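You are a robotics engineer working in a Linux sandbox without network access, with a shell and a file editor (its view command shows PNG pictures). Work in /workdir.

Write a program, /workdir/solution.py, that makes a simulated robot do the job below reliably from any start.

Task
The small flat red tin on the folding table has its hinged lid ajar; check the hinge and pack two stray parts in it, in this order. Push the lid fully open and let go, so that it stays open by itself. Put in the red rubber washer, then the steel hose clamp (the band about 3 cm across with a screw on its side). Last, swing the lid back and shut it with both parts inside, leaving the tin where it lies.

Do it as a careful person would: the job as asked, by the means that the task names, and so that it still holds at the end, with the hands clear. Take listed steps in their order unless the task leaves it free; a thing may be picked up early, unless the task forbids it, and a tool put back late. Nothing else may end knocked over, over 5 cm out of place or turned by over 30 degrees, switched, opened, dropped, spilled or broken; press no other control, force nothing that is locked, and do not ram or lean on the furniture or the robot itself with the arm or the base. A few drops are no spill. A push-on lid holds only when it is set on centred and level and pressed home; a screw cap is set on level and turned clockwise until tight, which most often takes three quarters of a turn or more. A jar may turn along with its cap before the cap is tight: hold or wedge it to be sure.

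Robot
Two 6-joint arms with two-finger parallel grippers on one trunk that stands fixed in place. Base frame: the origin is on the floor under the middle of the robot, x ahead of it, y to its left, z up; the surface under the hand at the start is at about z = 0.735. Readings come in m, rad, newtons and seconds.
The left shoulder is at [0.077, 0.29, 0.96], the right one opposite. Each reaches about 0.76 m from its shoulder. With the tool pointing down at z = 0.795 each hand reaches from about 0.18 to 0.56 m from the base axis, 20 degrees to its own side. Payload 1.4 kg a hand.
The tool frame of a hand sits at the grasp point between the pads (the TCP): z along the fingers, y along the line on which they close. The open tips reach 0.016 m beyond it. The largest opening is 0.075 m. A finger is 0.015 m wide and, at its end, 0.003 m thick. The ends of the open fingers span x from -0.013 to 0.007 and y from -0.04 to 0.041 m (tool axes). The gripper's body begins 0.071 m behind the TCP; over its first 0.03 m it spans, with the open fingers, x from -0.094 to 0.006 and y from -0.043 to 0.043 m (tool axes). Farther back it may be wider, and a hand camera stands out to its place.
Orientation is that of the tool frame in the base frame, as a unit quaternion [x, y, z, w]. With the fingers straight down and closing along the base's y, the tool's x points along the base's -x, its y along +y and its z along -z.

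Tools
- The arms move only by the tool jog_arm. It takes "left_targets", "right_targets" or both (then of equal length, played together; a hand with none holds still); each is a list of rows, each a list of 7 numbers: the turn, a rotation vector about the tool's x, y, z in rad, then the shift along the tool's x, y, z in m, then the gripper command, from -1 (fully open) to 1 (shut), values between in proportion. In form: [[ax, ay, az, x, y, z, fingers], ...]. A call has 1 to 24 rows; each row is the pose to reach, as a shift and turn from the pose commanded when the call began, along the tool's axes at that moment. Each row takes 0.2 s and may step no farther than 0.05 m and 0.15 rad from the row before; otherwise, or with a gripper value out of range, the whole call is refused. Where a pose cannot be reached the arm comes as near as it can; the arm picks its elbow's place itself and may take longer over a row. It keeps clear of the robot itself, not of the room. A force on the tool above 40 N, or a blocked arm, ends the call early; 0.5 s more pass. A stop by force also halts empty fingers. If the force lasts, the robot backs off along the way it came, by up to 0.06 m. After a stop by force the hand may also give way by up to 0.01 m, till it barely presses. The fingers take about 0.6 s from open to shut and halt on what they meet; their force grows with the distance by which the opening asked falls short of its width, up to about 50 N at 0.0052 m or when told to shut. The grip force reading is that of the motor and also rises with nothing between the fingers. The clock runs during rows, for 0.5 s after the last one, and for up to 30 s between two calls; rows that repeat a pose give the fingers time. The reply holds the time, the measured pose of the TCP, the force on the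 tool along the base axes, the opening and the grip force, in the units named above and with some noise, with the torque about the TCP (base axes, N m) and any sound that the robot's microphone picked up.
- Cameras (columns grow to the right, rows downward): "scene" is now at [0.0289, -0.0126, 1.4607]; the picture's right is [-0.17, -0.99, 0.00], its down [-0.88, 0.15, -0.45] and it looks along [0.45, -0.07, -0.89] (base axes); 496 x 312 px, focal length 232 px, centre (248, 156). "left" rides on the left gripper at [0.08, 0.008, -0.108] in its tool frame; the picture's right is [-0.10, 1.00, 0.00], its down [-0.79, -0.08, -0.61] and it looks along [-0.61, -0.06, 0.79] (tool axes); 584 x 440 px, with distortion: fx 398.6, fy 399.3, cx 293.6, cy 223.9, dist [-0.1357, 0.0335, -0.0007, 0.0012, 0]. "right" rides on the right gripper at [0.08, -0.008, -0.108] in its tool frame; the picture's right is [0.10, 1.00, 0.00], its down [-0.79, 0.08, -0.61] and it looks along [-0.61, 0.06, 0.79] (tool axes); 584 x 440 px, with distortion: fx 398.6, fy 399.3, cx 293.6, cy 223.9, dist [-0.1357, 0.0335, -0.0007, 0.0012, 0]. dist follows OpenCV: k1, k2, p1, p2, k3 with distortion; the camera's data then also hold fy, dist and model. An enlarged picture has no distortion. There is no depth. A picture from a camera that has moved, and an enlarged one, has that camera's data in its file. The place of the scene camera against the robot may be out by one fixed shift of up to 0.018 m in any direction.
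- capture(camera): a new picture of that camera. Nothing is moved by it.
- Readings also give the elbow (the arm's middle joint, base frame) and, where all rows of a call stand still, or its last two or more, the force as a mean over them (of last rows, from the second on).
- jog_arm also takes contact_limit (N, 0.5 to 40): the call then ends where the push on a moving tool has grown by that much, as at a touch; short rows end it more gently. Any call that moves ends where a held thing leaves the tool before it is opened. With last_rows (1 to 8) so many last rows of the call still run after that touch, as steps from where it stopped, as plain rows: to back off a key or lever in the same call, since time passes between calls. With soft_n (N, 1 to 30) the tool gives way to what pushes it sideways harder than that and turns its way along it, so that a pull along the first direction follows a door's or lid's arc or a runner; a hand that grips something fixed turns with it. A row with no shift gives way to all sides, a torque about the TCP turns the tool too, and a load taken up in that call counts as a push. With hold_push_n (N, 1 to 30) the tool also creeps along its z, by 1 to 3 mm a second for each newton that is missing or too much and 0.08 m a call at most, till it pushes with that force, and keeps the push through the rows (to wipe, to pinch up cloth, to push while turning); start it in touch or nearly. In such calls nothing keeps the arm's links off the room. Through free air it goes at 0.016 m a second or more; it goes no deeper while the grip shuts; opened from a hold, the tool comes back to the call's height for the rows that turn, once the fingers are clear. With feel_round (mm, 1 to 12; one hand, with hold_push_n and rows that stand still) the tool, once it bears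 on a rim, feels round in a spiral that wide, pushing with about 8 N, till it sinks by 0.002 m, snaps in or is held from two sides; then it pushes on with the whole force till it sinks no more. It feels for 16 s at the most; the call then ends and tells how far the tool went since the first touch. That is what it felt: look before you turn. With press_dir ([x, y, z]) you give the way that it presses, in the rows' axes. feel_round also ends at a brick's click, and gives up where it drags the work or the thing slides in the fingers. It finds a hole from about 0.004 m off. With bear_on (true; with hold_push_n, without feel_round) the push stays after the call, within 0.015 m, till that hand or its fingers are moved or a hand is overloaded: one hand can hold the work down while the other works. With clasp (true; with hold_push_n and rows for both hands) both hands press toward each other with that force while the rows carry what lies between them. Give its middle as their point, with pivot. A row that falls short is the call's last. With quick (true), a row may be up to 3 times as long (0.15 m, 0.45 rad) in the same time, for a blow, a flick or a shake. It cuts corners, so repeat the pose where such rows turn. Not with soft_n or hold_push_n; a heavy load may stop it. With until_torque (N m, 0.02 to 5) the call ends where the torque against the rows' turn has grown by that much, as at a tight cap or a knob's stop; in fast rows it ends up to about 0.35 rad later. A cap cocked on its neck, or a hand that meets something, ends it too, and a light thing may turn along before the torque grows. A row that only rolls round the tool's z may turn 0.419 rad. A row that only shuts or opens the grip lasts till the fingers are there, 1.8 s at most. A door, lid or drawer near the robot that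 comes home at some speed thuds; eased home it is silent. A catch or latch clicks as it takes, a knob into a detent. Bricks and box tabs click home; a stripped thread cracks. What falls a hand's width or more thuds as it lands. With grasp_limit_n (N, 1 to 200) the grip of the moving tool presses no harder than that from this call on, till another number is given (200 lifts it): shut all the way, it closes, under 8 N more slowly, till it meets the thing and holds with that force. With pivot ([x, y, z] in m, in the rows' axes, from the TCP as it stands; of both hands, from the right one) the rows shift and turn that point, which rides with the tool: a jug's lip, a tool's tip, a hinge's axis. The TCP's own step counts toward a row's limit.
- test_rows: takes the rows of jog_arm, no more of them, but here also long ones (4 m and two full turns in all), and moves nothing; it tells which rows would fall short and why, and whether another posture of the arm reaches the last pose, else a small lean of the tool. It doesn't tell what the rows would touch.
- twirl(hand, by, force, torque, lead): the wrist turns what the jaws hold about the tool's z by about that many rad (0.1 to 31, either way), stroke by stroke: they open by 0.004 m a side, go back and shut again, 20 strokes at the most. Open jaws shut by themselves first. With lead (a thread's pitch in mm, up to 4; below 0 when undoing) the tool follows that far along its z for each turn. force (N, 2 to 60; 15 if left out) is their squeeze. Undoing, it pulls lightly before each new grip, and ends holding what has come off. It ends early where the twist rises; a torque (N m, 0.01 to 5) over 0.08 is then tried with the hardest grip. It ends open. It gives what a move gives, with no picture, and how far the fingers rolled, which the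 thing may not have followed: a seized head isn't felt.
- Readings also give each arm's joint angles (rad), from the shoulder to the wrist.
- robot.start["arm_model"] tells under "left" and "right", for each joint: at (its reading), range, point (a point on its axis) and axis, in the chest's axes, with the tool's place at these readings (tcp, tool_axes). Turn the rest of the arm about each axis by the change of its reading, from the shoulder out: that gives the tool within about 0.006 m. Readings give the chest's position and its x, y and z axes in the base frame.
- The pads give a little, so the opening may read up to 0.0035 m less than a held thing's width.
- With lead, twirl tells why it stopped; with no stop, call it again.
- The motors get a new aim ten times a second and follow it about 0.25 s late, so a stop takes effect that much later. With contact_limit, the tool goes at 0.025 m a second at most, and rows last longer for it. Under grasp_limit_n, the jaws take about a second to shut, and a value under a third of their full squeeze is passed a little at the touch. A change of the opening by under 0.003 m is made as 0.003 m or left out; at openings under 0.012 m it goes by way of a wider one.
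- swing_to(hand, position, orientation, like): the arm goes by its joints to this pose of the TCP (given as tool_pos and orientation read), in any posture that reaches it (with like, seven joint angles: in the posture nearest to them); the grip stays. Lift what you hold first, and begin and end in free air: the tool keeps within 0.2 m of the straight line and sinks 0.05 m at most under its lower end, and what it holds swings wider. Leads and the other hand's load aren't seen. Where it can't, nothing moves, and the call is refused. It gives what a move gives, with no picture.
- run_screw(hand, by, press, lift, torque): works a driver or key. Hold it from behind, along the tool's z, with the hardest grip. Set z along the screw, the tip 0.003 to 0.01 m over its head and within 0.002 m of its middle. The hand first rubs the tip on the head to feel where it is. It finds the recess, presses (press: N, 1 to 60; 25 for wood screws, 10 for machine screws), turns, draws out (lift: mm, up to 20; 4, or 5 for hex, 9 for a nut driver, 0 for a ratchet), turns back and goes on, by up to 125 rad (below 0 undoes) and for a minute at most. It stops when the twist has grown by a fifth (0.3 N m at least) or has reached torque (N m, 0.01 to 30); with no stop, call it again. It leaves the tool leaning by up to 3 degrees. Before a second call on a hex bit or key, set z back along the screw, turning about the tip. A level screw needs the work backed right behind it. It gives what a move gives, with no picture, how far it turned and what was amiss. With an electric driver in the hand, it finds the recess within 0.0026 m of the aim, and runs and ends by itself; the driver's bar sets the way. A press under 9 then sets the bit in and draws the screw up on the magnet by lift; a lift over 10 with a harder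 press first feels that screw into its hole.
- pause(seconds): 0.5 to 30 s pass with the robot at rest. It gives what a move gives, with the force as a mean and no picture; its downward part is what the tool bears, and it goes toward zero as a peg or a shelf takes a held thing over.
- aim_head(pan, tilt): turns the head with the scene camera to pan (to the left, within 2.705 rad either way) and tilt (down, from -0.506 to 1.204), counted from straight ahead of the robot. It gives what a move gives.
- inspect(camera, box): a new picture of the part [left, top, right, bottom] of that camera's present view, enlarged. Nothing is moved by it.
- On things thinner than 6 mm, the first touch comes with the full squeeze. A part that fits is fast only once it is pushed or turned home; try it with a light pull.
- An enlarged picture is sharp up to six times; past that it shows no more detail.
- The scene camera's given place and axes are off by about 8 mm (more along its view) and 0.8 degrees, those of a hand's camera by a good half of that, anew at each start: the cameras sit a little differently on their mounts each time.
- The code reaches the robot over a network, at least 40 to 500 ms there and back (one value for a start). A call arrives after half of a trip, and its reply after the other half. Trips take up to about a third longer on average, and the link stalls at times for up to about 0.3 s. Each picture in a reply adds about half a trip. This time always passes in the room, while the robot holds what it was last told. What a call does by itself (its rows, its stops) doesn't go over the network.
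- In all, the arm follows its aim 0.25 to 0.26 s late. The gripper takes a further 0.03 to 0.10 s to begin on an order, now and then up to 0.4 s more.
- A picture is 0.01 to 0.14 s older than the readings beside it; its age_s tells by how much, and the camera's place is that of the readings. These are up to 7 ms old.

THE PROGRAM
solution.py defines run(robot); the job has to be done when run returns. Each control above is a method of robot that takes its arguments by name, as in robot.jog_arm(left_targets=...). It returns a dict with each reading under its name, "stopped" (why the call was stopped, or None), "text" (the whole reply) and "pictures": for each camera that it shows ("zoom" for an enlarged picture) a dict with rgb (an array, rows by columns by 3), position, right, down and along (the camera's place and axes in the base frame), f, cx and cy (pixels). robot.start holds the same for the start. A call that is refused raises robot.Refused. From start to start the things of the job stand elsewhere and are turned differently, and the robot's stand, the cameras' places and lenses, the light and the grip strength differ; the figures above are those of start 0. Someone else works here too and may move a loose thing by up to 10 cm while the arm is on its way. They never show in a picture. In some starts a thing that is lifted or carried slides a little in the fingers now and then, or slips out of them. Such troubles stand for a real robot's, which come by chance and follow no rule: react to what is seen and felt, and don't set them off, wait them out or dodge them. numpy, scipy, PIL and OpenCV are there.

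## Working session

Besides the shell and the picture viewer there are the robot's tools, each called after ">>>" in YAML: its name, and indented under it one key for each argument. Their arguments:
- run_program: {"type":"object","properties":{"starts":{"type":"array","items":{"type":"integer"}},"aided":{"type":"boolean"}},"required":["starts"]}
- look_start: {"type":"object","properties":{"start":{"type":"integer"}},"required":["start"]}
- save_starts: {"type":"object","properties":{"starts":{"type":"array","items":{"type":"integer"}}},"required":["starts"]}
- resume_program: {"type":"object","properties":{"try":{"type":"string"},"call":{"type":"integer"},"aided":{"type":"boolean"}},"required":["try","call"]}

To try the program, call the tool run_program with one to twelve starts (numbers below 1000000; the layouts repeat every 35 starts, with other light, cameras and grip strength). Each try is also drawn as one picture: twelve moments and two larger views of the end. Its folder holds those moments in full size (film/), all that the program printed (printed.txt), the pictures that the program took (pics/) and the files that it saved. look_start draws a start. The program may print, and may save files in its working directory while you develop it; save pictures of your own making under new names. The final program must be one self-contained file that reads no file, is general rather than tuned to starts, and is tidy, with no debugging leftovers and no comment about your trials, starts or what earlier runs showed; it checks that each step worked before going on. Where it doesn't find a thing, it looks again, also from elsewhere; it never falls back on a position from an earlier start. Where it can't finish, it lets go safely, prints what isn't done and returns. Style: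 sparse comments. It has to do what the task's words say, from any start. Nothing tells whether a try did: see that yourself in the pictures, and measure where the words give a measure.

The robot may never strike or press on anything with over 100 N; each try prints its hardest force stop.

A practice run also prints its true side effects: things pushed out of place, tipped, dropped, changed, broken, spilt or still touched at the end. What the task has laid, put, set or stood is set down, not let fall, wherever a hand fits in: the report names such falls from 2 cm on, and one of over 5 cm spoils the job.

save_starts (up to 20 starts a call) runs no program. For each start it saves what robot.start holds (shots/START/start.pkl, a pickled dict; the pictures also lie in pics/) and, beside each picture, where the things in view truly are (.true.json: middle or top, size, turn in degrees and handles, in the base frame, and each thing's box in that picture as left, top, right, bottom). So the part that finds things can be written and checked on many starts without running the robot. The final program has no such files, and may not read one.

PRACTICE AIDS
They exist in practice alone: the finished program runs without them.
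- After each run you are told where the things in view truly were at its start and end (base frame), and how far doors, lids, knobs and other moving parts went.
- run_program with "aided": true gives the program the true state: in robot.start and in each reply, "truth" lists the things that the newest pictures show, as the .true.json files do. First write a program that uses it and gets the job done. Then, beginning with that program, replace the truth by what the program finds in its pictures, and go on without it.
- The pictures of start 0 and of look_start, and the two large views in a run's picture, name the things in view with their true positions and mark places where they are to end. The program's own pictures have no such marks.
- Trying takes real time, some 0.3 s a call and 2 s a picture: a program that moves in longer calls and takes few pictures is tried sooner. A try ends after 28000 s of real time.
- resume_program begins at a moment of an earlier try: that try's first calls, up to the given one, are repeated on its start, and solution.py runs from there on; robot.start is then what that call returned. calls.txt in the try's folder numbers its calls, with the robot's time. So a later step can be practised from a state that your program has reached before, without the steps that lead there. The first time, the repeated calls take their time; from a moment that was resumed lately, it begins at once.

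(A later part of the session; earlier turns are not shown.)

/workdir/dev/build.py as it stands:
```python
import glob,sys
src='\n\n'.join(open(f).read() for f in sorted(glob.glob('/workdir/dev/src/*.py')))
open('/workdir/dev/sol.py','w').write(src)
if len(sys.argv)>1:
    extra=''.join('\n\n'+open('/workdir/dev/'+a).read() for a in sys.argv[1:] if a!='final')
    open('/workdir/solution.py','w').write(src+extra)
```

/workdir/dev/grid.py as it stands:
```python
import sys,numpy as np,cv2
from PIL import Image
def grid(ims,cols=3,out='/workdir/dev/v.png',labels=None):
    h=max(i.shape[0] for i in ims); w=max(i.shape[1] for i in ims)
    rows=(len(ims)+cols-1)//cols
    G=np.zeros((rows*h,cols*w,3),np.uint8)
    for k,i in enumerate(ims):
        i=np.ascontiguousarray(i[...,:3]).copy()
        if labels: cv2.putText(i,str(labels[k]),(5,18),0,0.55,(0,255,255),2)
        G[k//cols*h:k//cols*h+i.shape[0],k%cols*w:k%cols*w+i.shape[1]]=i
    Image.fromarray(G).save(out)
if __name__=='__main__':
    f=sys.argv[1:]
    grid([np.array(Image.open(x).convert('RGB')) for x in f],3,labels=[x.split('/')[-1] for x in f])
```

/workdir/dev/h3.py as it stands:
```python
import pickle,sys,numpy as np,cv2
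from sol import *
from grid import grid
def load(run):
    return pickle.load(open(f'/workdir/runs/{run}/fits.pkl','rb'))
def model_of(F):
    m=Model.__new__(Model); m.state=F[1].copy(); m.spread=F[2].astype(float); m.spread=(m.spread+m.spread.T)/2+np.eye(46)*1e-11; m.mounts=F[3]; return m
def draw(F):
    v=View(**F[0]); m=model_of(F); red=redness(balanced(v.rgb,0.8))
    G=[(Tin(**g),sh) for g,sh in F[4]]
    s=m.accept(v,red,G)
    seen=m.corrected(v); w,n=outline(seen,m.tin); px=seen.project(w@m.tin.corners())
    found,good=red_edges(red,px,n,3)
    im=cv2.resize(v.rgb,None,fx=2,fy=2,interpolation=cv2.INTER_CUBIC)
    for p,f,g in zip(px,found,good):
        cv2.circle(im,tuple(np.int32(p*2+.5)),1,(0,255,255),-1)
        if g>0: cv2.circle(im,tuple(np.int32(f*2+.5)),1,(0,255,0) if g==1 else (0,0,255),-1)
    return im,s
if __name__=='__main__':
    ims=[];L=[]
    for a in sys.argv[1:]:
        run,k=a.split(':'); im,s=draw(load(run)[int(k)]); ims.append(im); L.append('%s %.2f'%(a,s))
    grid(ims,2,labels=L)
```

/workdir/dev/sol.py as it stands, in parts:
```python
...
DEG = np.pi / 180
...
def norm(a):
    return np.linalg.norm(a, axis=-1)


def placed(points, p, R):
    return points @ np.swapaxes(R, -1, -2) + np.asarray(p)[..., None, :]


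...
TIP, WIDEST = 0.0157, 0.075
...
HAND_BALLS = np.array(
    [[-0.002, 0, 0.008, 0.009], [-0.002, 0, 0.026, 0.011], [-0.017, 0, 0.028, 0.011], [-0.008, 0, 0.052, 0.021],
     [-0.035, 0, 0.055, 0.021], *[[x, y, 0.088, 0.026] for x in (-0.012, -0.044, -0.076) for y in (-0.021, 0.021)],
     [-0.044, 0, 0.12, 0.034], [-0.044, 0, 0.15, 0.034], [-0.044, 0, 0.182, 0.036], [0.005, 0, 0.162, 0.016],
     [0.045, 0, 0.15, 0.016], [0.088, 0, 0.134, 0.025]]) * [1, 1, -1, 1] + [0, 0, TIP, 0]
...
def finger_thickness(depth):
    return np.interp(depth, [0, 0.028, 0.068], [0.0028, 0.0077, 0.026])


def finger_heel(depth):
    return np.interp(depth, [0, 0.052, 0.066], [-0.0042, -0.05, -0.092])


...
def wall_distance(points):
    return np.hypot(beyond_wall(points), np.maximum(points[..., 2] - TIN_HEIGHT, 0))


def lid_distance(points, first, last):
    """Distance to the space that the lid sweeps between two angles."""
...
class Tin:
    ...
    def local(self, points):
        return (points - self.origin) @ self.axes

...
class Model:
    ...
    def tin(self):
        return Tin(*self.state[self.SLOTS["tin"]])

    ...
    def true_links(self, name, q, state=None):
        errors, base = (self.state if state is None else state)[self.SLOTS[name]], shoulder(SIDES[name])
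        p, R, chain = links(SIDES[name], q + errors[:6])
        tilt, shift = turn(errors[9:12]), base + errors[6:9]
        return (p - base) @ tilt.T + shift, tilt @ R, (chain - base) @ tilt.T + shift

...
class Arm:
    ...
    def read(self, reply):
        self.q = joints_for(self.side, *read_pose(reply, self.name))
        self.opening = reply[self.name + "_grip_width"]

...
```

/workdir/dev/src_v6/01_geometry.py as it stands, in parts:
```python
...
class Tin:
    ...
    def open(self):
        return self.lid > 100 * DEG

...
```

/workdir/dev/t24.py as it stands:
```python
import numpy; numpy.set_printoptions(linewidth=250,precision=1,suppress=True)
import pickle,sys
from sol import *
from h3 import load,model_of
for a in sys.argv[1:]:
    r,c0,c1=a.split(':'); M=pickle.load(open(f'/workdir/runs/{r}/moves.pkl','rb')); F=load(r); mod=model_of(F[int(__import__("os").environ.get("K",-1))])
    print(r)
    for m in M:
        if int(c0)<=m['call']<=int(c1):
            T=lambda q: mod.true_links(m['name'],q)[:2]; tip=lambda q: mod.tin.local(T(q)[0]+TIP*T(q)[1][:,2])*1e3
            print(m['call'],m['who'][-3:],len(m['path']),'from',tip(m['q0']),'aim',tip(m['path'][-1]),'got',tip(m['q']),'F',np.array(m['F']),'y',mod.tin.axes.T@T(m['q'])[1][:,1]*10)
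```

```bash
cd /workdir/dev; cat > t32.py <<'E'
import numpy; numpy.set_printoptions(linewidth=250,precision=1,suppress=True)
import pickle,sys,glob,re
from sol import *
from h3 import load,model_of
def dense(op):
    P=[]
    for d in np.arange(0,0.08,0.002):
        for x in np.linspace(0.0065,finger_heel(d),3+int((0.0065-finger_heel(d))/0.003)):
            for y in (op/2,op/2+finger_thickness(d)): P+=[[x,y,TIP-d],[x,-y,TIP-d]]
    P+=list(product(np.linspace(-0.094,0.006,25),np.linspace(-0.044,0.044,20),[TIP-0.087,TIP-0.105]))
    P=np.array(P); return np.vstack([P,HAND_BALLS[11:,:3]]),np.r_[np.zeros(len(P)),HAND_BALLS[11:,3]]
SH={0:dense(0),1:dense(0.04),2:dense(0.022)}
rows=[]
for d in sorted(sum([glob.glob('/workdir/runs/'+a+'*') for a in sys.argv[1:]],[])):
    r=d.split('/')[-1]
    try: M=pickle.load(open(d+'/moves.pkl','rb')); F=load(r)
    except Exception: continue
    log=open(d+'/log.txt').read().split('\n'); k=0; checks=[]
    for l in log:
        if l.startswith('   fit'): k+=1
        if l.startswith('check'): checks.append((int(l.split()[3]),k))
    for m in M:
        c=[k for call,k in checks if call<m['call']]
        w=m['who']
        if len(c)<3 or 'push_lid' in w and 'line_up' not in w or 'push_lid' in w[-1:] : continue
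        if w[-2:]==['settle','glide']: continue
        mod=model_of(F[min(c[-1],len(F)-1)]); tin=mod.tin
        if tin.lid<0.3: continue
        if 'swing_lid' in w and 'hold_tin' not in w and 'line_up' not in w: continue
        if 'park' in w: continue
        P,Rr=SH[0 if 'hold_tin' in w or 'push_lid' in w else 2 if w[-1]=='carry' else 1]
        Q=np.vstack([m['q0'],m['path'][:-1] if m['pressing'] else m['path'],m['q']])
        if m['pressing']: Q=Q[[0,-1]]
        p,R=mod.true_links(m['name'],Q)[:2]; near=norm(p-tin.origin)<0.22
        if not near.any(): continue
        L=tin.local(placed(P,p[near],R[near]))
        D=lid_distance(L,tin.lid,tin.lid)-Rr; W=wall_distance(L)-Rr
        rows.append((D.min()*1e3,W.min()*1e3,r,m['call'],w[-3:],int(tin.lid/DEG),P[D.min(0).argmin()]*1e3))
print(len(rows))
for x in sorted(rows,key=lambda x:x[0])[:40]: print('lid %.1f wall %.1f'%x[:2],*x[2:])
print()
for x in sorted([x for x in rows if x[5]<100],key=lambda x:x[0])[:15]: print('lid %.1f wall %.1f'%x[:2],*x[2:])
E
python t32.py 032 033 034; python t24.py 034_start167:100:112 | cut -c1-200
```

```text
973
lid -1.0 wall 17.6 034_start168 149 ['step', 'pack', 'carry'] 128 [  6.5  29.7 -36.3]
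lid 1.9 wall 8.8 034_start175 82 ['hold_tin', 'go_in', 'glide'] 44 [ 6.5  6.6 -6.3]
lid 2.2 wall 77.6 032_start140 114 ['straddle', 'g', 'press'] 129 [-68.  -41.4 -42.3]
lid 2.3 wall 15.9 032_start157 110 ['step', 'pack', 'carry'] 129 [-56.  -30.6 -38.3]
lid 2.3 wall 49.5 033_start167 48 ['push_lid', 'line_up', 'travel'] 44 [ 6.5 -2.8 15.7]
lid 2.3 wall 16.0 032_start140 117 ['step', 'pack', 'carry'] 129 [-68.  -32.4 -42.3]
lid 2.4 wall 65.1 032_start157 107 ['straddle', 'g', 'press'] 129 [-56.  -39.6 -38.3]
lid 2.6 wall 4.0 034_start175 86 ['swing_lid', 'hold_tin', 'glide'] 44 [  6.5   7.4 -10.3]
lid 2.6 wall 0.0 034_start175 87 ['hold_tin', 'g', 'press'] 44 [  6.5   7.4 -10.3]
lid 2.8 wall 49.4 034_start168 142 ['straddle', 'go_in', 'glide'] 128 [  6.5  37.8 -34.3]
lid 2.9 wall 9.4 032_start140 71 ['hold_tin', 'go_in', 'glide'] 44 [  6.5  11.4 -20.3]
lid 3.3 wall 4.3 032_start140 73 ['swing_lid', 'hold_tin', 'glide'] 44 [  6.5  11.4 -20.3]
lid 3.3 wall 9.9 034_start177 70 ['hold_tin', 'go_in', 'glide'] 44 [ 6.5  6.6 -6.3]
lid 3.5 wall 56.1 034_start168 137 ['pack', 'carry', 'glide'] 128 [  6.5  30.4 -18.3]
lid 3.7 wall 3.1 034_start180 46 ['swing_lid', 'hold_tin', 'glide'] 44 [  6.5   7.4 -10.3]
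lid 3.7 wall 4.6 032_start155 44 ['swing_lid', 'hold_tin', 'glide'] 44 [  6.5   7.7 -12.3]
lid 3.7 wall 49.8 034_start168 146 ['straddle', 'g', 'press'] 128 [  6.5  37.8 -34.3]
lid 3.8 wall 79.5 032_start156 79 ['straddle', 'g', 'press'] 129 [-74.  -20.  -44.3]
lid 3.8 wall 10.6 033_start165 41 ['hold_tin', 'go_in', 'glide'] 44 [  6.5 -11.4 -20.3]
lid 4.1 wall 7.5 034_start180 41 ['hold_tin', 'go_in', 'glide'] 44 [  6.5   7.4 -10.3]
lid 4.2 wall 10.6 033_start168 182 ['hold_tin', 'go_in', 'glide'] 52 [ -5.   21.4 -42.3]
lid 4.2 wall 0.4 032_start140 74 ['hold_tin', 'g', 'press'] 44 [  6.5  13.2 -24.3]
lid 4.3 wall 5.5 033_start166 46 ['swing_lid', 'hold_tin', 'glide'] 44 [ 6.5  5.6 -0.3]
lid 4.3 wall 16.0 034_start180 93 ['step', 'pack', 'carry'] 129 [-56.  -30.6 -38.3]
lid 4.4 wall 7.6 032_start155 41 ['hold_tin', 'go_in', 'glide'] 44 [  6.5   7.7 -12.3]
lid 4.5 wall 71.8 032_start156 103 ['pack', 'carry', 'glide'] 129 [  6.5 -35.9 -30.3]
lid 4.5 wall 71.5 032_start156 108 ['straddle', 'go_in', 'glide'] 129 [  6.5 -35.9 -30.3]
lid 4.6 wall 4.3 033_start164 46 ['swing_lid', 'hold_tin', 'glide'] 44 [  6.5   9.5 -16.3]
lid 4.6 wall 10.8 034_start171 41 ['hold_tin', 'go_in', 'glide'] 44 [  6.5 -12.3 -22.3]
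lid 4.7 wall 7.7 033_start166 41 ['hold_tin', 'go_in', 'glide'] 44 [ 6.5  6.  -2.3]
lid 4.7 wall 7.8 034_start178 66 ['hold_tin', 'go_in', 'glide'] 44 [ 6.5  6.6 -6.3]
lid 4.7 wall 2.1 033_start166 47 ['hold_tin', 'g', 'press'] 44 [ 6.5  6.  -2.3]
lid 4.8 wall 6.9 033_start164 42 ['hold_tin', 'go_in', 'glide'] 44 [  6.5   8.6 -14.3]
lid 4.8 wall 4.0 034_start178 71 ['swing_lid', 'hold_tin', 'glide'] 44 [ 6.5  6.6 -6.3]
lid 4.8 wall 5.0 034_start177 72 ['swing_lid', 'hold_tin', 'glide'] 44 [  6.5   7.4 -10.3]
lid 4.9 wall 67.7 034_start180 90 ['straddle', 'g', 'press'] 129 [-56.  -20.  -38.3]
lid 4.9 wall 16.0 032_start156 82 ['step', 'pack', 'carry'] 129 [-68.  -11.  -42.3]
lid 5.1 wall 4.6 033_start168 185 ['swing_lid', 'hold_tin', 'glide'] 52 [ -5.   21.4 -42.3]
lid 5.2 wall 8.0 034_start181 41 ['hold_tin', 'go_in', 'glide'] 45 [  6.5  11.4 -20.3]
lid 5.2 wall 5.6 034_start181 46 ['swing_lid', 'hold_tin', 'glide'] 45 [  6.5  11.4 -20.3]

lid 1.9 wall 8.8 034_start175 82 ['hold_tin', 'go_in', 'glide'] 44 [ 6.5  6.6 -6.3]
lid 2.3 wall 49.5 033_start167 48 ['push_lid', 'line_up', 'travel'] 44 [ 6.5 -2.8 15.7]
lid 2.6 wall 4.0 034_start175 86 ['swing_lid', 'hold_tin', 'glide'] 44 [  6.5   7.4 -10.3]
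lid 2.6 wall 0.0 034_start175 87 ['hold_tin', 'g', 'press'] 44 [  6.5   7.4 -10.3]
lid 2.9 wall 9.4 032_start140 71 ['hold_tin', 'go_in', 'glide'] 44 [  6.5  11.4 -20.3]
lid 3.3 wall 4.3 032_start140 73 ['swing_lid', 'hold_tin', 'glide'] 44 [  6.5  11.4 -20.3]
lid 3.3 wall 9.9 034_start177 70 ['hold_tin', 'go_in', 'glide'] 44 [ 6.5  6.6 -6.3]
lid 3.7 wall 3.1 034_start180 46 ['swing_lid', 'hold_tin', 'glide'] 44 [  6.5   7.4 -10.3]
lid 3.7 wall 4.6 032_start155 44 ['swing_lid', 'hold_tin', 'glide'] 44 [  6.5   7.7 -12.3]
lid 3.8 wall 10.6 033_start165 41 ['hold_tin', 'go_in', 'glide'] 44 [  6.5 -11.4 -20.3]
lid 4.1 wall 7.5 034_start180 41 ['hold_tin', 'go_in', 'glide'] 44 [  6.5   7.4 -10.3]
lid 4.2 wall 10.6 033_start168 182 ['hold_tin', 'go_in', 'glide'] 52 [ -5.   21.4 -42.3]
lid 4.2 wall 0.4 032_start140 74 ['hold_tin', 'g', 'press'] 44 [  6.5  13.2 -24.3]
lid 4.3 wall 5.5 033_start166 46 ['swing_lid', 'hold_tin', 'glide'] 44 [ 6.5  5.6 -0.3]
lid 4.4 wall 7.6 032_start155 41 ['hold_tin', 'go_in', 'glide'] 44 [  6.5   7.7 -12.3]
034_start167
100 ['pack', 'carry', 'glide'] 2 from [103.8  75.4  54.7] aim [112.6  70.5  37.8] got [112.2  70.9  39. ] F [-8.6  5.5  1. ] y [5.1 8.6 0.1]
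105 ['straddle', 'go_in', 'glide'] 3 from [112.2  70.9  39. ] aim [124.9  64.   15.2] got [125.4  64.2  16.4] F [-8.8  5.6  1.2] y [5.  8.6 0. ]
106 ['straddle', 'g', 'press'] 7 from [125.4  64.2  16.4] aim [123.   61.5  -6.7] got [131.5  59.9   3.6] F [-10.9   5.    3.9] y [5.  8.6 0. ]
108 ['step', 'pack', 'carry'] 14 from [131.   58.8   3.9] aim [ 27.  -13.9  37.5] got [ 26.  -13.4  32.3] F [ 7.6 -5.1 -1.4] y [ 9.4  3.4 -0. ]
110 ['carry', 'go_in', 'glide'] 2 from [ 26.  -13.4  32.3] aim [ 25.6 -13.5  19.9] got [ 26.8 -13.2  22.9] F [-5.6  3.3  2.3] y [9.4 3.4 0. ]
111 ['settle', 'settle', 'glide'] 1 from [ 26.8 -13.2  22.9] aim [ 25.6 -13.5  19.9] got [ 23.  -15.1  17.8] F [-4.5  4.2  1.4] y [ 9.4  3.4 -0.1]
112 ['settle', 'settle', 'glide'] 1 from [ 23.  -15.1  17.8] aim [ 25.6 -13.5  19.9] got [ 25.8 -14.4  19.5] F [-1.3  0.2 -1.5] y [9.4 3.4 0. ]
```

```bash
cd /workdir/dev; python build.py hook.py; cp -r src src_v8; awk 'length>125' sol.py
```

```text
(no output)
```

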